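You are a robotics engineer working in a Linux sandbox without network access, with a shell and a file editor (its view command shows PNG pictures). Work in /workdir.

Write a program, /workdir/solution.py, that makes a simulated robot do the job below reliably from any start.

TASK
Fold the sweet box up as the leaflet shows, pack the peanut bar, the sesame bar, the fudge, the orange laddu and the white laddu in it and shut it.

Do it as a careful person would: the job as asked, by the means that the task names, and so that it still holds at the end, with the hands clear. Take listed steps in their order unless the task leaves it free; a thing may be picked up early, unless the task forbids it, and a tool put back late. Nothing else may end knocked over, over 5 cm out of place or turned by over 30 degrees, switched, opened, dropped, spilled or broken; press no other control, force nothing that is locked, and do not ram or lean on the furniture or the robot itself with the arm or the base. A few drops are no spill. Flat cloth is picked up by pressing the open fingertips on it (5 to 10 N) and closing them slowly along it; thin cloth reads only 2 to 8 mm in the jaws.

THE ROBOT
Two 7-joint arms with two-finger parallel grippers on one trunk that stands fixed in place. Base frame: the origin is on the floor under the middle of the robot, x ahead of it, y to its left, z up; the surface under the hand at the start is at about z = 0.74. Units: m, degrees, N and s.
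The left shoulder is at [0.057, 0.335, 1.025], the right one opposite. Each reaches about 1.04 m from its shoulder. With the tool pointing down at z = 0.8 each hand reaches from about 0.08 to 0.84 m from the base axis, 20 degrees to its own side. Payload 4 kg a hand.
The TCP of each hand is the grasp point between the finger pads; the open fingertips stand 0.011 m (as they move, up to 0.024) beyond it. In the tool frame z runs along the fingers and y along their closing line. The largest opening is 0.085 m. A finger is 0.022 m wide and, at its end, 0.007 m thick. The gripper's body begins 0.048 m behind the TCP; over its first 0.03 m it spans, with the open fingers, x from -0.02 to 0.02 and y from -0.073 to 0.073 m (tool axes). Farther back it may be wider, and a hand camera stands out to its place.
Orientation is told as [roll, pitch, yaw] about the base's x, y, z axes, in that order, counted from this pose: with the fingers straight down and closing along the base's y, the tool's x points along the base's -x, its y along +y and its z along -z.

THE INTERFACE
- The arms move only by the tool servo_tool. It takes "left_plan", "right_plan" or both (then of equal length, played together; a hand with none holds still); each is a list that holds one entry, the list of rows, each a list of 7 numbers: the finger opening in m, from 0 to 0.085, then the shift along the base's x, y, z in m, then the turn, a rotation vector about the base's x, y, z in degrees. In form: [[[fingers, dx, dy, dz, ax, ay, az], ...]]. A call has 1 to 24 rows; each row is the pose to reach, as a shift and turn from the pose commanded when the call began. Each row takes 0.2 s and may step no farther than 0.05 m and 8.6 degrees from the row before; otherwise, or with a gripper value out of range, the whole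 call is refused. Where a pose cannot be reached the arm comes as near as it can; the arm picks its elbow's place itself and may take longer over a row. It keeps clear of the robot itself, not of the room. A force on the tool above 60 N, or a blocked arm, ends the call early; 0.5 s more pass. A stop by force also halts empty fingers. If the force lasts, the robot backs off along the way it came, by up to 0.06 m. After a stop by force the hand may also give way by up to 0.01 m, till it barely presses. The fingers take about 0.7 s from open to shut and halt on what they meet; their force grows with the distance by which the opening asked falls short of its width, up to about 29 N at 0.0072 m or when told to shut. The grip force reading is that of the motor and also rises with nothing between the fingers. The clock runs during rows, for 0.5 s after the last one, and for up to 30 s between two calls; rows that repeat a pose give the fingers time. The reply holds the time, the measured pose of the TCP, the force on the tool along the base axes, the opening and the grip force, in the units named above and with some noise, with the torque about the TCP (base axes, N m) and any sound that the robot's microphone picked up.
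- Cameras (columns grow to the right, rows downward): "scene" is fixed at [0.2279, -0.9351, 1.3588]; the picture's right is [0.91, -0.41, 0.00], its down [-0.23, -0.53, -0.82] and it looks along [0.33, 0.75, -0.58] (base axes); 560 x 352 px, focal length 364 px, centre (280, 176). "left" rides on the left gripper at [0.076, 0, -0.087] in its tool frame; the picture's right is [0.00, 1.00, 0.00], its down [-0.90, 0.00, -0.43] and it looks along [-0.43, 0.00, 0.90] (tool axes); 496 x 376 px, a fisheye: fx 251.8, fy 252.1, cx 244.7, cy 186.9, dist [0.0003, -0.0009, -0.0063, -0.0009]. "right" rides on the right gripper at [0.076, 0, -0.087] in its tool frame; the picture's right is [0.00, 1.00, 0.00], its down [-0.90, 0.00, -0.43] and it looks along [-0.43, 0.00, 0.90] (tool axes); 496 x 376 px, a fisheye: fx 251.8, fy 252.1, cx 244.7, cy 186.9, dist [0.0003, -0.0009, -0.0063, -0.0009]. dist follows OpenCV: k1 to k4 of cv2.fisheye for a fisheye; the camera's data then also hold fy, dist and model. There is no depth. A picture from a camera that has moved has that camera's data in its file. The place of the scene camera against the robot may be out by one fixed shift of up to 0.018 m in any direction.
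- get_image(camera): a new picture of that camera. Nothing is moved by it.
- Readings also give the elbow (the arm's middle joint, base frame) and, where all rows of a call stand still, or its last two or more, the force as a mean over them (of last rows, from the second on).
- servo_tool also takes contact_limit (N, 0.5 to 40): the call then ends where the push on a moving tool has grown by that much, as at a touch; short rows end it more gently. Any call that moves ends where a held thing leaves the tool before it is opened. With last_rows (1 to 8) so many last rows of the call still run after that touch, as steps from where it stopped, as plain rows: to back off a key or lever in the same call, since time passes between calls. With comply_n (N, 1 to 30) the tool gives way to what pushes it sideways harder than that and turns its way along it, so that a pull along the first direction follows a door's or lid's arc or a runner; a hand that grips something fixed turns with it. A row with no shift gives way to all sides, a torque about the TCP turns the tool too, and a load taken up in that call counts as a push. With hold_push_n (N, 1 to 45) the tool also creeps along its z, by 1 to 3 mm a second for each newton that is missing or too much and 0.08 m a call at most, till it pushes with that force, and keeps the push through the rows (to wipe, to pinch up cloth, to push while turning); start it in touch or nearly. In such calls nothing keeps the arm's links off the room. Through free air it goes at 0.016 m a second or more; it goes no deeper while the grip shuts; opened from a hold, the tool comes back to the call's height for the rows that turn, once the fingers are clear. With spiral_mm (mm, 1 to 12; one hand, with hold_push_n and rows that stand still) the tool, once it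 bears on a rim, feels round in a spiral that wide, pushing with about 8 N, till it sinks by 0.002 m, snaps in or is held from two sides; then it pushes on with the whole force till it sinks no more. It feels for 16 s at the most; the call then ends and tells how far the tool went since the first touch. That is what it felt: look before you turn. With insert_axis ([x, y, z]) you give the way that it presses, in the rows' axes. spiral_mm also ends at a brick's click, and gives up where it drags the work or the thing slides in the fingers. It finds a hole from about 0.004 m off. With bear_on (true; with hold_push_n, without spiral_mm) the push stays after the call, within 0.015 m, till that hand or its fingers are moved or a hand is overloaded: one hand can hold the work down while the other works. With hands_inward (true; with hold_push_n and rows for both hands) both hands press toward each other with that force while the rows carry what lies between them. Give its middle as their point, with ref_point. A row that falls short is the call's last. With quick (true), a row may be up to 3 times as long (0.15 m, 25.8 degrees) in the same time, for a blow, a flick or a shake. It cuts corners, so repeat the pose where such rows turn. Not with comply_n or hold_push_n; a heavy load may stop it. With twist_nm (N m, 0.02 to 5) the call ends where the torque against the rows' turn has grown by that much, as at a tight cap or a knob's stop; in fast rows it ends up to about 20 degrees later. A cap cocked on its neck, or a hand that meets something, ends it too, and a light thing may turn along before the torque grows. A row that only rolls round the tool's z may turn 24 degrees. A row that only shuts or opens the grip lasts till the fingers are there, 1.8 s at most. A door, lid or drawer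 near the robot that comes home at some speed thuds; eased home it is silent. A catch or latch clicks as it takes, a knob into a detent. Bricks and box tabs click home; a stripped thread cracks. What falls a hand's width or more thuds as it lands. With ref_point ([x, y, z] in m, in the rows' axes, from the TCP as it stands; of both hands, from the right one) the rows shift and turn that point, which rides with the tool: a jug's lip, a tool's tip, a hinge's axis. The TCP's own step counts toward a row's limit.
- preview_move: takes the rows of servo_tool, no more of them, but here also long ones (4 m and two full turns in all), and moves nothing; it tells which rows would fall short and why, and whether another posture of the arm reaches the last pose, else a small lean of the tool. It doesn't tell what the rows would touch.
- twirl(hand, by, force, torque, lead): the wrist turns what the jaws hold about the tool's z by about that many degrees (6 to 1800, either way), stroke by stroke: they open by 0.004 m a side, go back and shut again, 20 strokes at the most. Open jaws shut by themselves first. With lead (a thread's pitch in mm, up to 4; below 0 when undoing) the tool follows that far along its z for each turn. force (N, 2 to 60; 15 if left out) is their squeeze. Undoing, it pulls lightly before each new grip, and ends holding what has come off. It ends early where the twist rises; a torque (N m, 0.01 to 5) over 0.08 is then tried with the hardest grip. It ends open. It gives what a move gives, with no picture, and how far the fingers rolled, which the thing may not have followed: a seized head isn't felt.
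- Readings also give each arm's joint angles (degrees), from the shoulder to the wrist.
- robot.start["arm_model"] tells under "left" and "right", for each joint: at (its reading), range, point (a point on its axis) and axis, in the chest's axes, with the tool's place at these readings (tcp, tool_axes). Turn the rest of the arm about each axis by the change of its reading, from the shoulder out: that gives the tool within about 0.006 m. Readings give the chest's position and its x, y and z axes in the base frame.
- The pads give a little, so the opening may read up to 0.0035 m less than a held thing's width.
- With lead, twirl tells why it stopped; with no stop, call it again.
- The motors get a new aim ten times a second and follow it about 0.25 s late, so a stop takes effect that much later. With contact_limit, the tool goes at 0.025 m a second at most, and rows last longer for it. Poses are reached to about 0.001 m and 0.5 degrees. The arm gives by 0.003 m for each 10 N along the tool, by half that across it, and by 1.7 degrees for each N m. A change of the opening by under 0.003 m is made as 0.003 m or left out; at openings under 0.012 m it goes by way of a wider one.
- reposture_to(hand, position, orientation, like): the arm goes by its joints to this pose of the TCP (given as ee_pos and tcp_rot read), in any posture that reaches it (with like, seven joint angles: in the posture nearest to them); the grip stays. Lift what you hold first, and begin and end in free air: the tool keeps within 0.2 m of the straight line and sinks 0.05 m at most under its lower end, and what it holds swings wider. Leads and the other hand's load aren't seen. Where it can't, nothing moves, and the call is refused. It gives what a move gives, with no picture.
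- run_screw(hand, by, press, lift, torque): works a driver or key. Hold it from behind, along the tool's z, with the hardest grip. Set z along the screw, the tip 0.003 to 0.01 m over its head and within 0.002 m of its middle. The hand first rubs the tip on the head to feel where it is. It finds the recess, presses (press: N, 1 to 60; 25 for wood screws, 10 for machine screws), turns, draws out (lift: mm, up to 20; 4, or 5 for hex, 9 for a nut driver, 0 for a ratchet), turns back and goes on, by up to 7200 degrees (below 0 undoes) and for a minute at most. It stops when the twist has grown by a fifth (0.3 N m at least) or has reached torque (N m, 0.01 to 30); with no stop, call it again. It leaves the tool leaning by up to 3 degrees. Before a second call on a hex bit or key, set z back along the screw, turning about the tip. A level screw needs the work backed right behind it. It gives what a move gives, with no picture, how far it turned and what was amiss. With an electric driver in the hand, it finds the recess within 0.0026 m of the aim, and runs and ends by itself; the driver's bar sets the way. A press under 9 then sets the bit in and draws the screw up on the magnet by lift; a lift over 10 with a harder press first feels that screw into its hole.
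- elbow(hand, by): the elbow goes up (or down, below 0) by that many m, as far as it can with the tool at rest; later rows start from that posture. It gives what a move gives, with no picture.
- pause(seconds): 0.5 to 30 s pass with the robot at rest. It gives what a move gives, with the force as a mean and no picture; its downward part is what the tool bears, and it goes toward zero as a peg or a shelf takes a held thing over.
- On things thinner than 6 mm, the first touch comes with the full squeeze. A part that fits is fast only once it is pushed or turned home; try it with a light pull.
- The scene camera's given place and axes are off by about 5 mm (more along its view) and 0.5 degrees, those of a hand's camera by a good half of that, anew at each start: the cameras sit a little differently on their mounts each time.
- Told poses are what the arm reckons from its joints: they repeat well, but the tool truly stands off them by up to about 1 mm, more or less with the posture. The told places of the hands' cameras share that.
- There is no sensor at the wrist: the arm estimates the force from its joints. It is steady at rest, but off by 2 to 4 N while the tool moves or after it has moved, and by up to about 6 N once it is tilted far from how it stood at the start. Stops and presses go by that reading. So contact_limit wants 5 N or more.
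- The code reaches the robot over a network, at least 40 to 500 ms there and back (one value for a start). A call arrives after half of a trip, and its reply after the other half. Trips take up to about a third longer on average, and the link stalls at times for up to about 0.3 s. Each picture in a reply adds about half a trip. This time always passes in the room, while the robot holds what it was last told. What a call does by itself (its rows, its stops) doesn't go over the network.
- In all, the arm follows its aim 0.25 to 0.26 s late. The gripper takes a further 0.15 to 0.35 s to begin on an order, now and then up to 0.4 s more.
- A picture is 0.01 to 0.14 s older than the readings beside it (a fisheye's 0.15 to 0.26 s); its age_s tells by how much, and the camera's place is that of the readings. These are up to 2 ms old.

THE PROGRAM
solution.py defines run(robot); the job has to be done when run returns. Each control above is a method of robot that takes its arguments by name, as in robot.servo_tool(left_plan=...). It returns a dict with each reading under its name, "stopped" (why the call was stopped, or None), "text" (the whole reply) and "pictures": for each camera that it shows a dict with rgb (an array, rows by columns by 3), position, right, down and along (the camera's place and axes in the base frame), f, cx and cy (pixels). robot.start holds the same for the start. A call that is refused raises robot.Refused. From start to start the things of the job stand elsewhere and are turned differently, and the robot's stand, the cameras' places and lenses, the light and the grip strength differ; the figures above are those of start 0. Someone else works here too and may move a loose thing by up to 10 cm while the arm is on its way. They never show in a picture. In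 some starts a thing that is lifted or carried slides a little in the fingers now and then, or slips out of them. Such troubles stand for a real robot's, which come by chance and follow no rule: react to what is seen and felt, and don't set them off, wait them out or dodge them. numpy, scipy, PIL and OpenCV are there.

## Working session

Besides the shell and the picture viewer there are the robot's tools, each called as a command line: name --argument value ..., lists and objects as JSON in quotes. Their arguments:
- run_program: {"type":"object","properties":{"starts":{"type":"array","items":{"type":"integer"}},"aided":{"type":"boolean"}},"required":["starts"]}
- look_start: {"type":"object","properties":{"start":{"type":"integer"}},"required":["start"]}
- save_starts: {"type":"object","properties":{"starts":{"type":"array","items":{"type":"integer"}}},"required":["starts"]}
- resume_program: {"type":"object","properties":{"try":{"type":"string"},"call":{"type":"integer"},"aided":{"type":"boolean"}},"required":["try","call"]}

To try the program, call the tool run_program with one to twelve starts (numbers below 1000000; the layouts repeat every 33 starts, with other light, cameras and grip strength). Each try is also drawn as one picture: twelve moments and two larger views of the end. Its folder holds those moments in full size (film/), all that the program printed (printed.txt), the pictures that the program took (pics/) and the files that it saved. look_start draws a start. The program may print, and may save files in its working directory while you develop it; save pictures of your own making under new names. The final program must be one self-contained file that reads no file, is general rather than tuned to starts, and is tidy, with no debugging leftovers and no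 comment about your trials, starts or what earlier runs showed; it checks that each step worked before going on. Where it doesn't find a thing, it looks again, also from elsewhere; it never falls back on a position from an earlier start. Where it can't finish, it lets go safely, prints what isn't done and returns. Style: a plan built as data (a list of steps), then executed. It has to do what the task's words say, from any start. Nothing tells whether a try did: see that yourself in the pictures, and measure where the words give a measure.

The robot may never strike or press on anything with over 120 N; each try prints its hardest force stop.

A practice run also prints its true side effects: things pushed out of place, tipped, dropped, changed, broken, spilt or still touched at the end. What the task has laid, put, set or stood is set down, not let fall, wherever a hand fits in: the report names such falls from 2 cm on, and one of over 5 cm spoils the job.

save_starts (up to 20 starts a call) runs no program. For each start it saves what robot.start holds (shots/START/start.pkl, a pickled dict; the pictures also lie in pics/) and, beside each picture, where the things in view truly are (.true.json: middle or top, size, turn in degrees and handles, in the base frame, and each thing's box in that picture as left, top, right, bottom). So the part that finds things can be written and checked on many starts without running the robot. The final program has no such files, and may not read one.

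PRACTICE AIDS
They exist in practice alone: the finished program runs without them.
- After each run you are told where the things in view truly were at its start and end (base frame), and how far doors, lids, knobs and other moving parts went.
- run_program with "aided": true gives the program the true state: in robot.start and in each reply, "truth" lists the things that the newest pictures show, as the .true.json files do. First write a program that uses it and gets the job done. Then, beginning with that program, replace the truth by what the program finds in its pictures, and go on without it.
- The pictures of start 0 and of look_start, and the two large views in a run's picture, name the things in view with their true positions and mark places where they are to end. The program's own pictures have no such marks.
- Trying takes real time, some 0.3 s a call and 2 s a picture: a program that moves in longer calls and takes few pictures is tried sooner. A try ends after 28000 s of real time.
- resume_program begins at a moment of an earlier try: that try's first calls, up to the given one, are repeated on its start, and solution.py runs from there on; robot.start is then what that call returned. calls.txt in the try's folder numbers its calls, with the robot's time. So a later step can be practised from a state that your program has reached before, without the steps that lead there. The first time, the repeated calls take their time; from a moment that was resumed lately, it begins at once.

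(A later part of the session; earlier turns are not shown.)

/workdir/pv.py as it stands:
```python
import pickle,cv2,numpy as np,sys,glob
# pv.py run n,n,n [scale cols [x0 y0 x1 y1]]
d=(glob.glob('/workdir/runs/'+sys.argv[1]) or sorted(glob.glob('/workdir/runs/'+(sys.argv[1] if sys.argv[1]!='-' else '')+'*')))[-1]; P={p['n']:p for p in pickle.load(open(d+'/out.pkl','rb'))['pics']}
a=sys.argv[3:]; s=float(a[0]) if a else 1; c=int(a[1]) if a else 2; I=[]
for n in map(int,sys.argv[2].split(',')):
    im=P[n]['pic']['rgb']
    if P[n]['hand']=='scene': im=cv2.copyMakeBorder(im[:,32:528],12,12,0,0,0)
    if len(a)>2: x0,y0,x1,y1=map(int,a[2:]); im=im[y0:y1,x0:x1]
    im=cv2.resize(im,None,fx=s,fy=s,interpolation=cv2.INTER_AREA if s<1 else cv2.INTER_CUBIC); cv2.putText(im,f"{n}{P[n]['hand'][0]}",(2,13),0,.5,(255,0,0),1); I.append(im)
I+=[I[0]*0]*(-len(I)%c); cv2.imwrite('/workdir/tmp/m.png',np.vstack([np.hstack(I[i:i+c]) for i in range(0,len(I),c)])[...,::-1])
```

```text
truly, at the start (base frame, m): sweet box middle [0.647, -0.104, 0.741], turned -153.0 degrees; peanut bar middle [0.57, 0.208, 0.75], turned 105.0 degrees; sweet box inside top [0.648, -0.105, 0.743], turned -153.0 degrees; sesame bar middle [0.524, 0.118, 0.75], turned -106.0 degrees; fudge middle [0.552, 0.305, 0.751], turned 145.0 degrees; orange laddu middle [0.721, 0.168, 0.756], turned -2.0 degrees; white laddu middle [0.681, 0.273, 0.756], turned 124.0 degrees; sweet box right front ear middle [0.487, -0.048, 0.741], turned to -0.0 degrees (shut 90.0, open 0.0); sweet box right side middle [0.543, -0.157, 0.741], turned to 0.0 degrees (shut 90.0, open 0.0); sweet box front wall middle [0.592, 0.005, 0.741], turned to -0.0 degrees (shut 90.0, open 0.0); sweet box wall top middle [0.579, 0.031, 0.741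], turned to -0.0 degrees (shut 90.0, open 0.0); sweet box inner wall middle [0.566, 0.056, 0.741], turned to 0.0 degrees (shut 90.0, open 0.0); sweet box right back ear middle [0.598, -0.265, 0.741], turned to 0.0 degrees (shut 90.0, open 0.0); sweet box left front ear middle [0.696, 0.059, 0.741], turned to -0.0 degrees (shut 90.0, open 0.0); sweet box back wall middle [0.703, -0.212, 0.741], turned to -0.0 degrees (shut 90.0, open 0.0)
truly, at the end (base frame, m): sweet box middle [0.578, -0.183, 0.742], turned -178.0 degrees; peanut bar middle [0.57, 0.208, 0.75], turned 105.0 degrees; sweet box inside top [0.578, -0.185, 0.743], turned -178.0 degrees; sesame bar middle [0.524, 0.118, 0.75], turned -106.0 degrees; fudge middle [0.552, 0.305, 0.751], turned 145.0 degrees; orange laddu middle [0.721, 0.168, 0.756], turned -2.0 degrees; white laddu middle [0.681, 0.273, 0.756], turned 124.0 degrees; sweet box front wall middle [0.573, -0.061, 0.742], turned to 0.0 degrees (shut 90.0, open 0.0); sweet box wall top middle [0.572, -0.032, 0.742], turned to -0.0 degrees (shut 90.0, open 0.0); sweet box inner wall middle [0.571, -0.003, 0.742], turned to -0.0 degrees (shut 90.0, open 0.0); sweet box left front ear middle [0.69, -0.056, 0.742], turned to 0.0 degrees (shut 90.0, open 0.0); sweet box right front ear middle [0.457, -0.065, 0.742], turned to 0.1 degrees (shut 90.0, open 0.0); sweet box right side middle [0.461, -0.187, 0.742], turned to 0.1 degrees (shut 90.0, open 0.0); sweet box left side middle [0.695, -0.179, 0.742], turned to 0.1 degrees (shut 90.0, open 0.0); sweet box right back ear middle [0.466, -0.309, 0.742], turned to 0.0 degrees (shut 90.0, open 0.0); sweet box back wall middle [0.582, -0.305, 0.741], turned to -0.0 degrees (shut 90.0, open 0.0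)
truly, parts that move: sweet box right front ear turns from 90 (shut) to 0 (open) degrees: -0 at the start, -0 to 0.1 on the way, 0.1 at the end; sweet box right side turns from 90 (shut) to 0 (open) degrees: 0 at the start, 0 to 0.1 on the way, 0.1 at the end; sweet box front wall turns from 90 (shut) to 0 (open) degrees: -0 at the start, -0 to -0 on the way, 0 at the end; sweet box wall top turns from 90 (shut) to 0 (open) degrees: -0 at the start, -0 to -0 on the way, -0 at the end; sweet box inner wall turns from 90 (shut) to 0 (open) degrees: 0 at the start, 0 to 0 on the way, -0 at the end; sweet box right back ear turns from 90 (shut) to 0 (open) degrees: 0 at the start, 0 to 0 on the way, 0 at the end; sweet box left front ear turns from 90 (shut) to 0 (open) degrees: -0 at the start, -0 to -0 on the way, 0 at the end; sweet box back wall turns from 90 (shut) to 0 (open) degrees: -0 at the start, -0 to -0 on the way, -0 at the end

start 59: the program ran to its end; ended at 595 s after 365 calls; force stops 0; side effects: none; picture: runs/072_start59/film.png
truly, at the start (base frame, m): sweet box middle [0.584, -0.167, 0.741], turned -178.0 degrees; peanut bar middle [0.784, 0.134, 0.75], turned 159.0 degrees; sweet box inside top [0.584, -0.169, 0.743], turned -178.0 degrees; sesame bar middle [0.768, 0.013, 0.75], turned -95.0 degrees; fudge middle [0.479, 0.092, 0.751], turned -108.0 degrees; orange laddu middle [0.628, 0.31, 0.756], turned 68.0 degrees; white laddu middle [0.589, 0.217, 0.756], turned -34.0 degrees; sweet box right side middle [0.466, -0.172, 0.741], turned to 0.0 degrees (shut 90.0, open 0.0); sweet box right front ear middle [0.462, -0.049, 0.741], turned to -0.0 degrees (shut 90.0, open 0.0); sweet box front wall middle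 [0.579, -0.045, 0.741], turned to -0.0 degrees (shut 90.0, open 0.0); sweet box right back ear middle [0.472, -0.293, 0.741], turned to 0.0 degrees (shut 90.0, open 0.0); sweet box back wall middle [0.589, -0.289, 0.741], turned to -0.0 degrees (shut 90.0, open 0.0); sweet box wall top middle [0.577, -0.016, 0.741], turned to -0.0 degrees (shut 90.0, open 0.0); sweet box inner wall middle [0.576, 0.012, 0.741], turned to 0.0 degrees (shut 90.0, open 0.0); sweet box left side middle [0.701, -0.162, 0.741], turned to 0.0 degrees (shut 90.0, open 0.0); sweet box left front ear middle [0.695, -0.04, 0.741], turned to -0.0 degrees (shut 90.0, open 0.0)
truly, at the end (base frame, m): sweet box inside top [0.52, -0.162, 0.743], turned 180.0 degrees; sweet box wall top middle [0.52, -0.067, 0.793], turned to 81.4 degrees (shut 90.0, open 0.0); sweet box front wall middle [0.52, -0.064, 0.767], turned to 89.5 degrees (shut 90.0, open 0.0); sweet box inner wall middle [0.52, -0.071, 0.768], turned to 97.7 degrees (shut 90.0, open 0.0); sweet box lid flap middle [0.52, -0.076, 0.769], turned to 86.5 degrees (shut 90.0, open 0.0); sweet box back wall middle [0.519, -0.258, 0.767], turned to 87.6 degrees (shut 90.0, open 0.0); sweet box lid middle [0.52, -0.168, 0.791], turned to 93.3 degrees (shut 90.0, open 0.0); sweet box right lid wing middle [0.434, -0.164, 0.771], turned to 94.4 degrees (shut 90.0, open 0.0); sweet box right side middle [0.428, -0.16, 0.767], turned to 89.4 degrees (shut 90.0, open 0.0); sweet box left lid wing middle [0.607, -0.165, 0.771], turned to 88.9 degrees (shut 90.0, open 0.0); sweet box left side middle [0.612, -0.161, 0.767], turned to 89.4 degrees (shut 90.0, open 0.0)
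truly, parts that move: sweet box right side turns from 90 (shut) to 0 (open) degrees: 0 at the start, 0 to 161.4 on the way, 89.4 at the end; sweet box right front ear turns from 90 (shut) to 0 (open) degrees: -0 at the start, -78.9 to 132.7 on the way, 89.6 at the end; sweet box front wall turns from 90 (shut) to 0 (open) degrees: -0 at the start, -0 to 91.6 on the way, 89.5 at the end; sweet box right back ear turns from 90 (shut) to 0 (open) degrees: 0 at the start, -78.9 to 172 on the way, 89.8 at the end; sweet box back wall turns from 90 (shut) to 0 (open) degrees: -0 at the start, -1.8 to 90.5 on the way, 87.6 at the end; sweet box wall top turns from 90 (shut) to 0 (open) degrees: -0 at the start, -0 to 82.9 on the way, 81.4 at the end; sweet box inner wall turns from 90 (shut) to 0 (open) degrees: 0 at the start, 0 to 114.4 on the way, 97.7 at the end; sweet box left side turns from 90 (shut) to 0 (open) degrees: 0 at the start, 0 to 160 on the way, 89.4 at the end

start 62: the program ran to its end; ended at 523 s after 344 calls; force stops 0; side effects: none; picture: runs/072_start62/film.png
truly, at the start (base frame, m): sweet box middle [0.639, -0.202, 0.741], turned -173.0 degrees; peanut bar middle [0.682, 0.074, 0.75], turned -79.0 degrees; sweet box inside top [0.639, -0.204, 0.743], turned -173.0 degrees; sesame bar middle [0.591, 0.171, 0.75], turned -28.0 degrees; fudge middle [0.844, 0.193, 0.751], turned -98.0 degrees; orange laddu middle [0.502, 0.168, 0.756], turned -63.0 degrees; white laddu middle [0.678, 0.278, 0.756], turned -19.0 degrees; sweet box right side middle [0.523, -0.217, 0.741], turned to 0.0 degrees (shut 90.0, open 0.0); sweet box right front ear middle [0.508, -0.095, 0.741], turned to -0.0 degrees (shut 90.0, open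 0.0); sweet box right back ear middle [0.538, -0.337, 0.741], turned to 0.0 degrees (shut 90.0, open 0.0); sweet box front wall middle [0.624, -0.081, 0.741], turned to -0.0 degrees (shut 90.0, open 0.0); sweet box wall top middle [0.62, -0.052, 0.741], turned to -0.0 degrees (shut 90.0, open 0.0); sweet box back wall middle [0.654, -0.323, 0.741], turned to -0.0 degrees (shut 90.0, open 0.0); sweet box inner wall middle [0.617, -0.024, 0.741], turned to 0.0 degrees (shut 90.0, open 0.0); sweet box left side middle [0.755, -0.188, 0.741], turned to 0.0 degrees (shut 90.0, open 0.0); sweet box left front ear middle [0.74, -0.066, 0.741], turned to -0.0 degrees (shut 90.0, open 0.0)
truly, at the end (base frame, m): sweet box inside top [0.569, -0.101, 0.743], turned 180.0 degrees; sweet box wall top middle [0.569, -0.006, 0.793], turned to 80.2 degrees (shut 90.0, open 0.0); sweet box front wall middle [0.569, -0.003, 0.767], turned to 89.5 degrees (shut 90.0, open 0.0); sweet box inner wall middle [0.569, -0.01, 0.769], turned to 98.9 degrees (shut 90.0, open 0.0); sweet box lid flap middle [0.569, -0.014, 0.769], turned to 86.5 degrees (shut 90.0, open 0.0); sweet box back wall middle [0.569, -0.197, 0.767], turned to 87.6 degrees (shut 90.0, open 0.0); sweet box lid middle [0.569, -0.106, 0.791], turned to 93.2 degrees (shut 90.0, open 0.0); sweet box right lid wing middle [0.483, -0.103, 0.771], turned to 93.1 degrees (shut 90.0, open 0.0); sweet box right side middle [0.477, -0.099, 0.767], turned to 89.4 degrees (shut 90.0, open 0.0); sweet box left lid wing middle [0.656, -0.103, 0.771], turned to 88.8 degrees (shut 90.0, open 0.0); sweet box left side middle [0.661, -0.099, 0.767], turned to 89.4 degrees (shut 90.0, open 0.0)
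truly, parts that move: sweet box right side turns from 90 (shut) to 0 (open) degrees: 0 at the start, 0 to 161.5 on the way, 89.4 at the end; sweet box right front ear turns from 90 (shut) to 0 (open) degrees: -0 at the start, -78.9 to 132.7 on the way, 89.6 at the end; sweet box right back ear turns from 90 (shut) to 0 (open) degrees: 0 at the start, -78.9 to 172 on the way, 89.8 at the end; sweet box front wall turns from 90 (shut) to 0 (open) degrees: -0 at the start, -0 to 91.6 on the way, 89.5 at the end; sweet box wall top turns from 90 (shut) to 0 (open) degrees: -0 at the start, -0 to 81.8 on the way, 80.2 at the end; sweet box back wall turns from 90 (shut) to 0 (open) degrees: -0 at the start, -1.9 to 90.5 on the way, 87.6 at the end; sweet box inner wall turns from 90 (shut) to 0 (open) degrees: 0 at the start, 0 to 117.7 on the way, 98.9 at the end; sweet box left side turns from 90 (shut) to 0 (open) degrees: 0 at the start, 0 to 160.8 on the way, 89.4 at the end

start 64: the program ran to its end; ended at 562 s after 347 calls; force stops 0; side effects: none; picture: runs/072_start64/film.png
truly, at the start (base frame, m): sweet box middle [0.657, -0.264, 0.741], turned 179.0 degrees; peanut bar middle [0.668, 0.03, 0.75], turned 24.0 degrees; sweet box inside top [0.657, -0.265, 0.743], turned 179.0 degrees; sesame bar middle [0.742, 0.245, 0.75], turned 71.0 degrees; fudge middle [0.563, 0.061, 0.751], turned 139.0 degrees; orange laddu middle [0.81, 0.063, 0.756], turned 83.0 degrees; white laddu middle [0.695, 0.156, 0.756], turned -118.0 degrees; sweet box right front ear middle [0.542, -0.14, 0.741], turned to -0.0 degrees (shut 90.0, open 0.0); sweet box right side middle [0.54, -0.262, 0.741], turned to 0.0 degrees (shut 90.0, open 0.0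); sweet box front wall middle [0.659, -0.141, 0.741], turned to -0.0 degrees (shut 90.0, open 0.0); sweet box wall top middle [0.659, -0.113, 0.741], turned to -0.0 degrees (shut 90.0, open 0.0); sweet box inner wall middle [0.659, -0.084, 0.741], turned to 0.0 degrees (shut 90.0, open 0.0); sweet box right back ear middle [0.538, -0.384, 0.741], turned to 0.0 degrees (shut 90.0, open 0.0)
truly, at the end (base frame, m): sweet box inside top [0.568, -0.106, 0.743], turned 179.0 degrees; sweet box wall top middle [0.569, -0.01, 0.793], turned to 86.5 degrees (shut 90.0, open 0.0); sweet box front wall middle [0.569, -0.007, 0.767], turned to 89.4 degrees (shut 90.0, open 0.0); sweet box inner wall middle [0.569, -0.014, 0.768], turned to 92.7 degrees (shut 90.0, open 0.0); sweet box lid flap middle [0.568, -0.018, 0.769], turned to 87.1 degrees (shut 90.0, open 0.0); sweet box back wall middle [0.567, -0.201, 0.767], turned to 88.0 degrees (shut 90.0, open 0.0); sweet box lid middle [0.568, -0.111, 0.791], turned to 92.8 degrees (shut 90.0, open 0.0); sweet box right lid wing middle [0.481, -0.107, 0.771], turned to 90.5 degrees (shut 90.0, open 0.0); sweet box right side middle [0.476, -0.103, 0.767], turned to 89.3 degrees (shut 90.0, open 0.0); sweet box left lid wing middle [0.655, -0.108, 0.771], turned to 89.2 degrees (shut 90.0, open 0.0); sweet box left side middle [0.66, -0.105, 0.767], turned to 89.3 degrees (shut 90.0, open 0.0); leaflet middle [0.959, -0.183, 0.873], turned -92.0 degrees
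truly, parts that move: sweet box right front ear turns from 90 (shut) to 0 (open) degrees: -0 at the start, -78.7 to 132.7 on the way, 89.6 at the end; sweet box right side turns from 90 (shut) to 0 (open) degrees: 0 at the start, 0 to 161.5 on the way, 89.3 at the end; sweet box front wall turns from 90 (shut) to 0 (open) degrees: -0 at the start, -0 to 91.6 on the way, 89.4 at the end; sweet box wall top turns from 90 (shut) to 0 (open) degrees: -0 at the start, -0 to 88.7 on the way, 86.5 at the end; sweet box inner wall turns from 90 (shut) to 0 (open) degrees: 0 at the start, 0 to 121 on the way, 92.7 at the end; sweet box right back ear turns from 90 (shut) to 0 (open) degrees: 0 at the start, -78.6 to 172 on the way, 89.6 at the end; sweet box back wall turns from 90 (shut) to 0 (open) degrees: -0 at the start, -1.1 to 90.5 on the way, 88 at the end; sweet box right lid wing turns from 90 (shut) to 0 (open) degrees: 0 at the start, 0 to 167.8 on the way, 90.5 at the end

start 65: the program ran to its end; ended at 628 s after 365 calls; force stops 0; side effects: none; picture: runs/072_start65/film.png
truly, at the start (base frame, m): sweet box middle [0.631, -0.218, 0.741], turned 145.0 degrees; peanut bar middle [0.682, 0.175, 0.75], turned 68.0 degrees; sweet box inside top [0.63, -0.219, 0.743], turned 145.0 degrees; sesame bar middle [0.551, 0.331, 0.75], turned 139.0 degrees; fudge middle [0.634, 0.043, 0.751], turned 115.0 degrees; orange laddu middle [0.548, 0.127, 0.756], turned -81.0 degrees; white laddu middle [0.737, 0.086, 0.756], turned 122.0 degrees; sweet box right side middle [0.535, -0.151, 0.741], turned to 0.0 degrees (shut 90.0, open 0.0); sweet box right back ear middle [0.465, -0.251, 0.741], turned to 0.0 degrees (shut 90.0, open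 0.0); sweet box right front ear middle [0.606, -0.051, 0.741], turned to -0.0 degrees (shut 90.0, open 0.0); sweet box back wall middle [0.561, -0.318, 0.741], turned to -0.0 degrees (shut 90.0, open 0.0); sweet box front wall middle [0.701, -0.118, 0.741], turned to -0.0 degrees (shut 90.0, open 0.0); sweet box wall top middle [0.718, -0.094, 0.741], turned to -0.0 degrees (shut 90.0, open 0.0); sweet box right lid wing middle [0.404, -0.355, 0.741], turned to 0.0 degrees (shut 90.0, open 0.0); sweet box inner wall middle [0.734, -0.071, 0.741], turned to 0.0 degrees (shut 90.0, open 0.0); sweet box left side middle [0.727, -0.285, 0.741], turned to 0.0 degrees (shut 90.0, open 0.0)
truly, at the end (base frame, m): sweet box inside top [0.514, -0.156, 0.743], turned 180.0 degrees; sweet box wall top middle [0.515, -0.061, 0.793], turned to 80.8 degrees (shut 90.0, open 0.0); sweet box front wall middle [0.515, -0.058, 0.767], turned to 89.5 degrees (shut 90.0, open 0.0); sweet box inner wall middle [0.515, -0.065, 0.768], turned to 98.3 degrees (shut 90.0, open 0.0); sweet box lid flap middle [0.515, -0.069, 0.768], turned to 88.4 degrees (shut 90.0, open 0.0); sweet box back wall middle [0.514, -0.251, 0.767], turned to 89.2 degrees (shut 90.0, open 0.0); sweet box lid middle [0.514, -0.16, 0.791], turned to 91.7 degrees (shut 90.0, open 0.0); sweet box right side middle [0.423, -0.154, 0.767], turned to 89.3 degrees (shut 90.0, open 0.0); sweet box left lid wing middle [0.601, -0.157, 0.771], turned to 90.6 degrees (shut 90.0, open 0.0); sweet box left side middle [0.606, -0.155, 0.767], turned to 89.3 degrees (shut 90.0, open 0.0)
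truly, parts that move: sweet box right side turns from 90 (shut) to 0 (open) degrees: 0 at the start, 0 to 161.6 on the way, 89.3 at the end; sweet box right back ear turns from 90 (shut) to 0 (open) degrees: 0 at the start, -78.9 to 172 on the way, 89.5 at the end; sweet box right front ear turns from 90 (shut) to 0 (open) degrees: -0 at the start, -78.9 to 134.6 on the way, 89.6 at the end; sweet box back wall turns from 90 (shut) to 0 (open) degrees: -0 at the start, -1.2 to 90.5 on the way, 89.2 at the end; sweet box front wall turns from 90 (shut) to 0 (open) degrees: -0 at the start, -0 to 91.6 on the way, 89.5 at the end; sweet box wall top turns from 90 (shut) to 0 (open) degrees: -0 at the start, -0 to 82.5 on the way, 80.8 at the end; sweet box right lid wing turns from 90 (shut) to 0 (open) degrees: 0 at the start, 0 to 169.5 on the way, 91.6 at the end; sweet box inner wall turns from 90 (shut) to 0 (open) degrees: 0 at the start, 0 to 120.9 on the way, 98.3 at the end

start 46: the program ran to its end; ended at 662 s after 363 calls; force stops 0; side effects: none; picture: runs/072_start46/film.png
truly, at the start (base frame, m): sweet box middle [0.7, -0.206, 0.741], turned 159.0 degrees; peanut bar middle [0.737, 0.055, 0.75], turned 90.0 degrees; sweet box inside top [0.7, -0.207, 0.743], turned 159.0 degrees; sesame bar middle [0.658, 0.149, 0.75], turned -75.0 degrees; fudge middle [0.598, 0.008, 0.751], turned -83.0 degrees; orange laddu middle [0.742, 0.242, 0.756], turned -30.0 degrees; white laddu middle [0.516, -0.055, 0.756], turned 72.0 degrees; sweet box right back ear middle [0.548, -0.279, 0.741], turned to 0.0 degrees (shut 90.0, open 0.0); sweet box right side middle [0.59, -0.165, 0.741], turned to 0.0 degrees (shut 90.0, open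 0.0); sweet box right lid wing middle [0.515, -0.396, 0.741], turned to 0.0 degrees (shut 90.0, open 0.0); sweet box back wall middle [0.657, -0.32, 0.741], turned to -0.0 degrees (shut 90.0, open 0.0); sweet box right front ear middle [0.634, -0.05, 0.741], turned to -0.0 degrees (shut 90.0, open 0.0); sweet box lid middle [0.616, -0.43, 0.741], turned to 0.0 degrees (shut 90.0, open 0.0); sweet box front wall middle [0.743, -0.091, 0.741], turned to -0.0 degrees (shut 90.0, open 0.0); sweet box left back ear middle [0.767, -0.361, 0.741], turned to 0.0 degrees (shut 90.0, open 0.0); sweet box wall top middle [0.753, -0.064, 0.741], turned to -0.0 degrees (shut 90.0, open 0.0)
truly, at the end (base frame, m): sweet box inside top [0.57, -0.109, 0.743], turned 179.0 degrees; sweet box wall top middle [0.571, -0.014, 0.793], turned to 79.8 degrees (shut 90.0, open 0.0); sweet box front wall middle [0.571, -0.011, 0.767], turned to 89.5 degrees (shut 90.0, open 0.0); sweet box inner wall middle [0.571, -0.018, 0.769], turned to 99.3 degrees (shut 90.0, open 0.0); sweet box lid flap middle [0.571, -0.021, 0.768], turned to 88.8 degrees (shut 90.0, open 0.0); sweet box back wall middle [0.569, -0.204, 0.767], turned to 89.7 degrees (shut 90.0, open 0.0); sweet box lid middle [0.57, -0.113, 0.791], turned to 91.4 degrees (shut 90.0, open 0.0); sweet box right lid wing middle [0.483, -0.109, 0.771], turned to 91.5 degrees (shut 90.0, open 0.0); sweet box right side middle [0.478, -0.106, 0.767], turned to 89.3 degrees (shut 90.0, open 0.0); sweet box left lid wing middle [0.657, -0.111, 0.771], turned to 90.7 degrees (shut 90.0, open 0.0); sweet box left side middle [0.662, -0.108, 0.767], turned to 89.3 degrees (shut 90.0, open 0.0)
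truly, parts that move: sweet box right back ear turns from 90 (shut) to 0 (open) degrees: 0 at the start, -78.4 to 172 on the way, 89.6 at the end; sweet box right side turns from 90 (shut) to 0 (open) degrees: 0 at the start, 0 to 161.4 on the way, 89.3 at the end; sweet box right lid wing turns from 90 (shut) to 0 (open) degrees: 0 at the start, 0 to 167.6 on the way, 91.5 at the end; sweet box back wall turns from 90 (shut) to 0 (open) degrees: -0 at the start, -1.2 to 90.5 on the way, 89.7 at the end; sweet box right front ear turns from 90 (shut) to 0 (open) degrees: -0 at the start, -78.4 to 132.5 on the way, 89.6 at the end; sweet box lid turns from 90 (shut) to 0 (open) degrees: 0 at the start, -1 to 91.4 on the way, 91.4 at the end; sweet box front wall turns from 90 (shut) to 0 (open) degrees: -0 at the start, -0 to 91.9 on the way, 89.5 at the end; sweet box left back ear turns from 90 (shut) to 0 (open) degrees: 0 at the start, -76.9 to 172 on the way, 89.6 at the end

start 58: the program ran to its end; ended at 620 s after 377 calls; force stops 0; side effects: none; picture: runs/072_start58/film.png
truly, at the start (base frame, m): sweet box middle [0.649, -0.227, 0.741], turned -180.0 degrees; peanut bar middle [0.791, 0.273, 0.75], turned 2.0 degrees; sweet box inside top [0.649, -0.228, 0.743], turned -180.0 degrees; sesame bar middle [0.796, 0.085, 0.75], turned 179.0 degrees; fudge middle [0.968, 0.068, 0.751], turned -98.0 degrees; orange laddu middle [0.728, 0.105, 0.756], turned -65.0 degrees; white laddu middle [0.714, 0.24, 0.756], turned 57.0 degrees; sweet box right side middle [0.532, -0.227, 0.741], turned to 0.0 degrees (shut 90.0, open 0.0); sweet box right back ear middle [0.533, -0.349, 0.741], turned to 0.0 degrees (shut 90.0, open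 0.0); sweet box right front ear middle [0.531, -0.105, 0.741], turned to -0.0 degrees (shut 90.0, open 0.0); sweet box back wall middle [0.65, -0.349, 0.741], turned to -0.0 degrees (shut 90.0, open 0.0); sweet box front wall middle [0.648, -0.104, 0.741], turned to -0.0 degrees (shut 90.0, open 0.0); sweet box wall top middle [0.648, -0.075, 0.741], turned to -0.0 degrees (shut 90.0, open 0.0); sweet box inner wall middle [0.648, -0.047, 0.741], turned to 0.0 degrees (shut 90.0, open 0.0); sweet box right lid wing middle [0.544, -0.47, 0.741], turned to 0.0 degrees (shut 90.0, open 0.0); sweet box left side middle [0.766, -0.226, 0.741], turned to 0.0 degrees (shut 90.0, open 0.0)
truly, at the end (base frame, m): sweet box inside top [0.588, -0.088, 0.743], turned 179.0 degrees; sweet box wall top middle [0.589, 0.007, 0.793], turned to 79.6 degrees (shut 90.0, open 0.0); sweet box front wall middle [0.589, 0.01, 0.767], turned to 89.5 degrees (shut 90.0, open 0.0); sweet box inner wall middle [0.589, 0.003, 0.769], turned to 99.5 degrees (shut 90.0, open 0.0); sweet box lid flap middle [0.589, -0.001, 0.769], turned to 87.4 degrees (shut 90.0, open 0.0); sweet box back wall middle [0.587, -0.184, 0.767], turned to 88.4 degrees (shut 90.0, open 0.0); sweet box lid middle [0.588, -0.093, 0.791], turned to 92.5 degrees (shut 90.0, open 0.0); sweet box right lid wing middle [0.502, -0.089, 0.771], turned to 91.9 degrees (shut 90.0, open 0.0); sweet box right side middle [0.496, -0.085, 0.767], turned to 89.3 degrees (shut 90.0, open 0.0); sweet box left lid wing middle [0.675, -0.091, 0.771], turned to 89.3 degrees (shut 90.0, open 0.0); sweet box left side middle [0.68, -0.088, 0.767], turned to 89.3 degrees (shut 90.0, open 0.0)
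truly, parts that move: sweet box right side turns from 90 (shut) to 0 (open) degrees: 0 at the start, 0 to 161.4 on the way, 89.3 at the end; sweet box right back ear turns from 90 (shut) to 0 (open) degrees: 0 at the start, -78.9 to 172 on the way, 89.5 at the end; sweet box right front ear turns from 90 (shut) to 0 (open) degrees: -0 at the start, -78.9 to 132.5 on the way, 89.6 at the end; sweet box back wall turns from 90 (shut) to 0 (open) degrees: -0 at the start, -1.6 to 90.5 on the way, 88.4 at the end; sweet box front wall turns from 90 (shut) to 0 (open) degrees: -0 at the start, -0 to 92.2 on the way, 89.5 at the end; sweet box wall top turns from 90 (shut) to 0 (open) degrees: -0 at the start, -0 to 80.8 on the way, 79.6 at the end; sweet box inner wall turns from 90 (shut) to 0 (open) degrees: 0 at the start, 0 to 120.7 on the way, 99.5 at the end; sweet box right lid wing turns from 90 (shut) to 0 (open) degrees: 0 at the start, 0 to 172 on the way, 91.9 at the end

start 35: the program ran to its end; ended at 590 s after 355 calls; force stops 0; side effects: none; picture: runs/072_start35/film.png
truly, at the start (base frame, m): sweet box middle [0.699, 0.042, 0.741], turned 146.0 degrees; peanut bar middle [0.701, 0.398, 0.75], turned 28.0 degrees; sweet box inside top [0.698, 0.04, 0.743], turned 146.0 degrees; sesame bar middle [0.572, 0.317, 0.75], turned 32.0 degrees; fudge middle [0.706, 0.286, 0.751], turned 118.0 degrees; orange laddu middle [0.493, -0.027, 0.756], turned 18.0 degrees; white laddu middle [0.469, 0.102, 0.756], turned 9.0 degrees; sweet box lid middle [0.565, -0.157, 0.741], turned to 0.0 degrees (shut 90.0, open 0.0); sweet box right lid wing middle [0.475, -0.1, 0.741], turned to 0.0 degrees (shut 90.0, open 0.0); sweet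 box lid flap middle [0.502, -0.25, 0.741], turned to 0.0 degrees (shut 90.0, open 0.0); sweet box back wall middle [0.631, -0.06, 0.741], turned to -0.0 degrees (shut 90.0, open 0.0); sweet box right back ear middle [0.534, 0.006, 0.741], turned to 0.0 degrees (shut 90.0, open 0.0); sweet box left lid wing middle [0.652, -0.219, 0.741], turned to 0.0 degrees (shut 90.0, open 0.0); sweet box left back ear middle [0.728, -0.125, 0.741], turned to 0.0 degrees (shut 90.0, open 0.0); sweet box right front ear middle [0.671, 0.209, 0.741], turned to -0.0 degrees (shut 90.0, open 0.0); sweet box right side middle [0.602, 0.107, 0.741], turned to 0.0 degrees (shut 90.0, open 0.0)
truly, at the end (base frame, m): sweet box inside top [0.518, -0.166, 0.743], turned -180.0 degrees; sweet box wall top middle [0.517, -0.071, 0.793], turned to 79.8 degrees (shut 90.0, open 0.0); sweet box front wall middle [0.517, -0.067, 0.767], turned to 89.5 degrees (shut 90.0, open 0.0); sweet box inner wall middle [0.517, -0.074, 0.769], turned to 99.3 degrees (shut 90.0, open 0.0); sweet box lid flap middle [0.517, -0.079, 0.769], turned to 86.6 degrees (shut 90.0, open 0.0); sweet box back wall middle [0.518, -0.262, 0.767], turned to 87.6 degrees (shut 90.0, open 0.0); sweet box lid middle [0.518, -0.171, 0.791], turned to 93.2 degrees (shut 90.0, open 0.0); sweet box right lid wing middle [0.431, -0.169, 0.771], turned to 90.0 degrees (shut 90.0, open 0.0); sweet box right side middle [0.426, -0.165, 0.767], turned to 89.4 degrees (shut 90.0, open 0.0); sweet box left lid wing middle [0.605, -0.167, 0.771], turned to 89.2 degrees (shut 90.0, open 0.0); sweet box left side middle [0.609, -0.163, 0.767], turned to 89.4 degrees (shut 90.0, open 0.0)
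truly, parts that move: sweet box lid turns from 90 (shut) to 0 (open) degrees: 0 at the start, -1 to 93.2 on the way, 93.2 at the end; sweet box right lid wing turns from 90 (shut) to 0 (open) degrees: 0 at the start, 0 to 167.6 on the way, 90 at the end; sweet box lid flap turns from 90 (shut) to 0 (open) degrees: 0 at the start, 0 to 113.2 on the way, 86.6 at the end; sweet box back wall turns from 90 (shut) to 0 (open) degrees: -0 at the start, -2.2 to 90.5 on the way, 87.6 at the end; sweet box right back ear turns from 90 (shut) to 0 (open) degrees: 0 at the start, -78.9 to 172 on the way, 89.8 at the end; sweet box left lid wing turns from 90 (shut) to 0 (open) degrees: 0 at the start, 0 to 172 on the way, 89.2 at the end; sweet box left back ear turns from 90 (shut) to 0 (open) degrees: 0 at the start, -77.5 to 172 on the way, 89.8 at the end; sweet box right front ear turns from 90 (shut) to 0 (open) degrees: -0 at the start, -78.9 to 133.2 on the way, 89.6 at the end

start 52: the program ran to its end; ended at 560 s after 348 calls; force stops 0; side effects: none; picture: runs/072_start52/film.png
truly, at the start (base frame, m): sweet box middle [0.613, -0.16, 0.741], turned 179.0 degrees; peanut bar middle [0.688, 0.139, 0.75], turned -86.0 degrees; sweet box inside top [0.613, -0.162, 0.743], turned 179.0 degrees; sesame bar middle [0.655, 0.297, 0.75], turned -92.0 degrees; fudge middle [0.493, 0.278, 0.751], turned 94.0 degrees; orange laddu middle [0.519, 0.138, 0.756], turned 178.0 degrees; white laddu middle [0.795, 0.105, 0.756], turned 117.0 degrees; sweet box right side middle [0.496, -0.158, 0.741], turned to 0.0 degrees (shut 90.0, open 0.0); sweet box right front ear middle [0.498, -0.036, 0.741], turned to -0.0 degrees (shut 90.0, open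 0.0); sweet box right back ear middle [0.495, -0.28, 0.741], turned to 0.0 degrees (shut 90.0, open 0.0); sweet box front wall middle [0.615, -0.038, 0.741], turned to -0.0 degrees (shut 90.0, open 0.0); sweet box wall top middle [0.615, -0.009, 0.741], turned to -0.0 degrees (shut 90.0, open 0.0); sweet box back wall middle [0.612, -0.282, 0.741], turned to -0.0 degrees (shut 90.0, open 0.0); sweet box inner wall middle [0.616, 0.02, 0.741], turned to 0.0 degrees (shut 90.0, open 0.0); sweet box right lid wing middle [0.503, -0.401, 0.741], turned to 0.0 degrees (shut 90.0, open 0.0); sweet box left side middle [0.73, -0.162, 0.741], turned to 0.0 degrees (shut 90.0, open 0.0)
truly, at the end (base frame, m): sweet box inside top [0.518, -0.158, 0.743], turned 180.0 degrees; sweet box wall top middle [0.519, -0.063, 0.793], turned to 80.3 degrees (shut 90.0, open 0.0); sweet box front wall middle [0.519, -0.06, 0.767], turned to 89.5 degrees (shut 90.0, open 0.0); sweet box inner wall middle [0.519, -0.067, 0.769], turned to 98.8 degrees (shut 90.0, open 0.0); sweet box lid flap middle [0.519, -0.071, 0.769], turned to 86.7 degrees (shut 90.0, open 0.0); sweet box back wall middle [0.518, -0.254, 0.767], turned to 87.6 degrees (shut 90.0, open 0.0); sweet box lid middle [0.518, -0.164, 0.791], turned to 93.1 degrees (shut 90.0, open 0.0); sweet box right lid wing middle [0.431, -0.16, 0.771], turned to 89.6 degrees (shut 90.0, open 0.0); sweet box right side middle [0.427, -0.156, 0.767], turned to 89.4 degrees (shut 90.0, open 0.0); sweet box left lid wing middle [0.606, -0.161, 0.771], turned to 89.0 degrees (shut 90.0, open 0.0); sweet box left side middle [0.61, -0.157, 0.767], turned to 89.4 degrees (shut 90.0, open 0.0)
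truly, parts that move: sweet box right side turns from 90 (shut) to 0 (open) degrees: 0 at the start, 0 to 161.5 on the way, 89.4 at the end; sweet box right front ear turns from 90 (shut) to 0 (open) degrees: -0 at the start, -78.9 to 133.7 on the way, 89.6 at the end; sweet box right back ear turns from 90 (shut) to 0 (open) degrees: 0 at the start, -78.9 to 172 on the way, 89.7 at the end; sweet box front wall turns from 90 (shut) to 0 (open) degrees: -0 at the start, -0 to 91.8 on the way, 89.5 at the end; sweet box wall top turns from 90 (shut) to 0 (open) degrees: -0 at the start, -0 to 82.1 on the way, 80.3 at the end; sweet box back wall turns from 90 (shut) to 0 (open) degrees: -0 at the start, -1.7 to 90.5 on the way, 87.6 at the end; sweet box inner wall turns from 90 (shut) to 0 (open) degrees: 0 at the start, 0 to 120.9 on the way, 98.8 at the end; sweet box right lid wing turns from 90 (shut) to 0 (open) degrees: 0 at the start, 0 to 167 on the way, 89.6 at the end
```

```bash
cd /workdir; ./lg 72 -q | grep -v "left the tool\|reposture\|click, click" | cut -c1-200
```

```text
03/13:36
## 072_start35
[15]!J 213 left 51 61 -15 78 43 3 1
[15]!J 214 left 50 59 -18 78 43 5 2
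[15]!J 216 left 51 61 -16 77 42 4 1
[15]!J 217 left 51 61 -15 78 42 3 1
[23]== DONE t 590
## 072_start52
[20]XX 277 pack the fudge: the fudge has been moved
[23]== DONE t 560
## 072_start59
[20]XX 294 pack the fudge: the fudge has been moved
[23]== DONE t 594
## 072_start54
[9]!! 127 stopped in row 2 (right hand): the force on the tool passed its limit at 60 N (the readings are from after the stop); the commanded pose is now the measured one
[9]XX 127 roll the inner wall in: a move was stopped: stopped in row 2 (right hand): the force on the tool passed its limit at 60 N (the readings are from after the stop); the commanded pose is now th
[23]== DONE t 673
## 072_start58
[13]!J 156 right -62 61 -41 121 -33 7 -11
[17]!J 237 right 41 62 10 30 32 116 -28
[20]!J 311 left 27 49 18 120 13 -39 -21
[20]!J 312 left 28 54 18 119 12 -43 -21
[20]!J 313 left 27 44 17 119 15 -33 -22
[23]== DONE t 620
## 072_start64
[23]== DONE t 562
## 072_start62
[23]== DONE t 523
## 072_start57
[4]XX 35 fold the near side up: the box isn't where it was
[4]XX 46 fold the near side up: the box isn't where it was
[4]XX 57 fold the near side up: the box isn't where it was
[4]XX 67 fold the near side up: the box isn't where it was
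[4]XX FAILED
## 072_start56
[2]XX 34 clear the work place: the white laddu has been moved
[3]!J 52 left 28 83 -48 3 20 82 64
[3]!! 52 left hand out of reach, approached as far as the arm can: row 15 (row 15: joint 4 at its end (1 is at the shoulder); short by 0.011 m and 2.0 degrees)
[3]XX 52 lay the blank straight: a move was stopped: out of reach
[3]!J 58 left 29 83 -51 2 22 81 64
[3]!! 58 left hand out of reach, approached as far as the arm can: row 18 (row 18: joint 4 at its end (1 is at the shoulder); short by 0.006 m and 2.0 degrees)
[3]XX 58 lay the blank straight: a move was stopped: out of reach
[3]!J 64 left 28 83 -53 3 25 81 64
[3]!! 64 left hand out of reach, approached as far as the arm can: row 18 (row 18: joint 4 at its end (1 is at the shoulder); short by 0.006 m and 2.0 degrees)
[3]XX 64 lay the blank straight: a move was stopped: out of reach
[3]!J 70 left 28 83 -59 3 31 81 63
[3]!! 70 left hand out of reach, approached as far as the arm can: row 18 (row 18: joint 4 at its end (1 is at the shoulder); short by 0.006 m and 2.0 degrees)
[3]XX 70 lay the blank straight: a move was stopped: out of reach
[3]XX FAILED
## 072_start55
[5]XX 61 fold the far side up: the finger doesn't get under the far side
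[15]!J 217 left 60 62 -11 72 26 8 10
[15]!J 221 left 59 62 -11 73 26 8 10
[23]== DONE t 563
## 072_start46
[23]== DONE t 661
## 072_start65
[23]== DONE t 627
```

```bash
cd /workdir && ./st 072_start57 3; ./st 072_start57 4 | head -20; ./st 072_start56 2 | head -3;  ./st 072_start56 3 | head -12; ./st 072_start54 9; ./st 072_start55 5 | head -24
```

```text
== 3 lay the blank straight (call 20, t 44)
21 lay_straight:3 L0,60,90 R0,-229,90
V23 0.74 at [ 647.1 -103.9 27.4] err [0.1 0.1 0.3]
V23 0.73 at [ 647.1 -103.9 27.4] err [0.1 0.1 0.3]
24 lay_straight:9 L0,60,12 R-1,-230,11
25 lay_straight:15 L0,61,1 fl(-2 2 6) R0,-230,2 fr(-3 0 11)
26 lay_straight:16 L-69,2,2 fl(0 5 6) R-229,-240,3 fr(6 -1 12) *box-59,-81,-27
27 lay_straight:3 L0,61,90 R-1,-229,90
V29 0.74 at [ 586.9 -184.7 0.8] err [0. 0.3 0.2]
V29 0.74 at [ 586.9 -184.7 0.8] err [-0. 0.3 0.2]
== 4 fold the near side up (call 29, t 59)
V35 0.39 at [ 589. -183.9 0.4] err [1.6 1.5 0.1]
V35 0.39 at [ 589. -183.9 0.4] err [1.6 1.5 0.1]
XX 35 fold the near side up: the box isn't where it was
37 let_go:9 L8,117,74 fl(-3 1 2) R-119,-14,153
38 find_box:5 L-66,130,170 R-70,-169,169
V40 0.77 at [ 587. -183.9 0.8] err [0.9 1.4 0.3]
V40 0.75 at [ 587. -183.9 0.8] err [0.9 1.4 0.3]
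V46 0.41 at [ 588.1 -184.2 0.6] err [1.7 1.4 0.3]
V46 0.42 at [ 588.1 -184.2 0.6] err [1.7 1.4 0.3]
XX 46 fold the near side up: the box isn't where it was
48 let_go:9 L7,118,73 fl(-3 1 0) R-119,-14,153 *box-3,-1,0
49 find_box:5 L-65,131,169 R-70,-169,168
V51 0.76 at [ 584.6 -183.7 1.3] err [1. 0.9 0.4]
V51 0.76 at [ 584.6 -183.7 1.3] err [1. 0.9 0.4]
V57 0.38 at [ 585.9 -184. 1. ] err [1.5 1.4 0.1]
V57 0.38 at [ 585.9 -184. 1. ] err [1.5 1.4 0.1]
XX 57 fold the near side up: the box isn't where it was
59 let_go:9 L8,117,73 R-118,-14,153
60 find_box:5 L-64,131,170 R-71,-168,169
== 2 clear the work place (call 20, t 43) edge 471.0 work [ 579. -185.    0.]
21 find_again:7 L-251,145,90 fl(2 0 -3) fr(1 3 -2)
S22 fudge 1.02 e[-2, 1]
== 3 lay the blank straight (call 51, t 97)
!J 52 left 28 83 -48 3 20 82 64
52 lay_straight:3 L-8,67,90 R0,-231,91 fr(-2 3 -1)
!! 52 left hand out of reach, approached as far as the arm can: row 15 (row 15: joint 4 at its end (1 is at the shoulder); short by 0.011 m and 2.0 de
XX 52 lay the blank straight: a move was stopped: out of reach
54 let_go:9 L-24,105,158 R0,-231,171
55 find_box:5 L-186,78,169 fl(3 1 -2) R-34,-210,169 fr(2 3 -2)
V57 0.81 at [ 660.2 -255.1 -27.8] err [ 0.3 0.2 -0.2]
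V57 0.81 at [ 660.2 -255.1 -27.8] err [ 0.3 0.2 -0.2]
!J 58 left 29 83 -51 2 22 81 64
58 lay_straight:3 L-5,59,91 fl(0 0 -3) R0,-230,89 fr(1 2 -3)
!! 58 left hand out of reach, approached as far as the arm can: row 18 (row 18: joint 4 at its end (1 is at the shoulder); short by 0.006 m and 2.0 de
== 9 roll the inner wall in (call 110, t 192)
V117 0.81 at [ 483. -180.9 0.4] err [-0.2 2.7 0.2] ffe=69/78
118 roll_over:9 L18,129,76 fr(-1 0 26) *fw85 *wt5 *nfe88 *ffe89
119 roll_over:11 L18,86,49 w62.7 g2 fl(1 0 6) fr(-1 0 26) *fw92 *wt56 *iw20 *ns81 *nfe104 *ffe100
120 roll_over:13 L17,84,16 w25.2 g3 fl(1 -4 -1) fr(-1 0 26) *fw89 *iw99 *ns87 *nfe90 *fs87 *ffe90
121 roll_in:9 L18,91,12 w10.4 g2 fl(1 -1 -4) fr(-1 0 26) *wt61 *iw118
122 roll_in:11 L18,92,14 w9.2 g27 fl(1 -4 0) fr(-1 0 26)
123 roll_in:16 R-63,90,70 fr(1 0 3) *box1,0,-0
124 roll_in:19 L19,94,14 w9.2 g27 fl(0 4 10) R-62,91,58 fr(-2 -4 23)
125 roll_in:19 L19,95,14 w9.2 g27 fl(1 4 9) R-62,91,58 fr(-3 -6 37)
126 roll_in:19 L19,95,10 w9.5 g7 fl(3 3 4) R-61,89,53 fr(-3 -9 42) *wt91 *iw90 *ns89 *fs89
!! 126 heard: click, click
127 roll_in:21 L19,96,10 w14.8 g2 R-62,87,48 fr(0 1 3) *iw86 *box-1,3,-2
!! 127 stopped in row 2 (right hand): the force on the tool passed its limit at 60 N (the readings are from after the stop); the commanded pose is now
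XX 127 roll the inner wall in: a move was stopped: stopped in row 2 (right hand): the force on the tool passed its limit at 60 N (the readings are fro
129 let_go:9 L19,95,90 R-78,77,126 *box-2,10,-3
130 find_box:5 L-59,187,162 R-29,-209,174 fr(-1 1 3)
131 find_box:5 L-66,130,169 R-24,-170,179 fr(-1 -1 3)
V133 0.77 at [ 480. -170.9 -2.1] err [-0.8 0.5 0.2] fw=94/90 ns=92/90 fs=90 ffe=70/90
V133 0.25 at [ 475.4 -198.8 -3.5] err [ -5.4 -27.4 -1.2] fw=52/90 ns=95/90 ffe=69/90
V133 0.80 at [ 480.1 -170.9 -2.1] err [-0.8 0.6 0.2] fw=93/90 ffe=69/90
134 lay_straight:3 L0,60,90 R1,-230,90
V136 0.82 at [ 480.1 -170.8 -2.3] err [-0.7 0.6 0. ] ffe=70/90
V136 0.82 at [ 480. -170.8 -2.2] err [-0.8 0.6 0.1] ffe=70/90
137 lay_straight:9 L0,60,11 R1,-230,11
138 lay_straight:15 L0,60,2 fl(-2 3 10) R0,-230,2 fr(-5 0 20)
139 lay_straight:16 L3,43,2 fl(1 6 9) R17,-245,2 fr(-7 5 21) *box6,-14,2
140 lay_straight:3 L0,60,91 R1,-230,90
V142 0.83 at [ 485.4 -185.8 -0. ] err [-0.4 -0. -0. ] ffe=71/90
V142 0.82 at [ 485.4 -185.8 -0. ] err [-0.4 -0. -0. ] ffe=71/90
V149 0.65 at [ 486.4 -184.5 -0.2] err [ 0.6 1.3 -0.2] nfe=69/90
150 roll_in:8 L17,89,12 fr(-2 -1 28)
151 roll_in:9 L18,93,11 w10.4 g3 fl(2 3 -2) fr(-2 -1 28)
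152 roll_in:11 L18,93,13 w9.5 g35 fl(3 -1 0) fr(-2 -1 28)
153 roll_in:16 R-62,90,70
154 roll_in:21 L17,93,10 R-61,92,54 fr(-4 -4 35)
155 roll_in:22 R-29,-60,110
156 roll_in:23 L17,93,90
V158 0.77 at [ 484.6 -184.8 -0.6] err [-0.6 0.2 0. ] nfe=89/90 ffe=89 fbe=-38/-37
== 5 fold the far side up (call 45, t 65)
46 prise:14 L-95,-32,89 R114,-16,86
V48 0.75 at [ 494.5 -184.6 2.3] err [-0.3 0.8 0.1]
49 prise:16 L-93,-32,30 w2.9 g25 *ns88
50 prise:20 L-98,-31,20 w2.9 g24 fl(2 4 2) R114,-16,87 *ns78 *box-2,-1,0
51 prise:21 fl(2 4 1) R95,-16,12
52 prise:23 L-84,-32,30 w2.9 g25 R80,-15,9 fr(-1 3 3) *ns85 *fs3 *box8,-1,0
53 prise:24 L-93,-32,29 w2.9 g25 R112,-16,74 *box-1,-1,0
54 prise:27 L-95,-32,91 R112,-16,73 *box-2,-2,0
V56 0.62 at [ 481.2 -185.6 0.1] err [-0. 0.6 0.1]
V61 0.77 at [ 481.2 -186.5 0.2] err [-0.4 0.1 -0.1]
XX 61 fold the far side up: the finger doesn't get under the far side
63 let_go:9 L7,118,74 R118,-14,153
64 find_box:5 L-67,130,169 fl(-1 3 2) R-24,-170,180
V66 0.85 at [ 480.2 -186. 0.4] err [-0.2 0.4 0. ]
V66 0.85 at [ 480.2 -186. 0.4] err [-0.2 0.4 0. ]
67 prise:14 L-94,-32,90 R115,-16,86
V69 0.76 at [ 480. -186.1 0.4] err [-0.4 0.3 0. ]
70 prise:16 L-94,-32,30 w2.9 g24 fl(1 1 5)
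71 prise:20 L-100,-32,20 w2.9 g25 fl(0 2 3) R115,-16,86 *ns90 *box-4,0,0
72 prise:21 fl(-1 0 7) R95,-16,13 *ns87
73 prise:23 L-92,-33,28 w3.2 g25 fl(-6 0 2) R84,-16,10 fr(6 3 3) *ns91 *fs52 *box0,-1,0
74 prise:24 L-94,-32,29 w2.9 g25 fl(1 0 4) R113,-16,74 *ns88 *fs23
75 prise:27 L-95,-32,90 R113,-16,73 *ns85 *box-1,0,0
```

```bash
cd /workdir && python3 pv.py 072_start57 34,35 1.5 2
```

```text
(no output)
```

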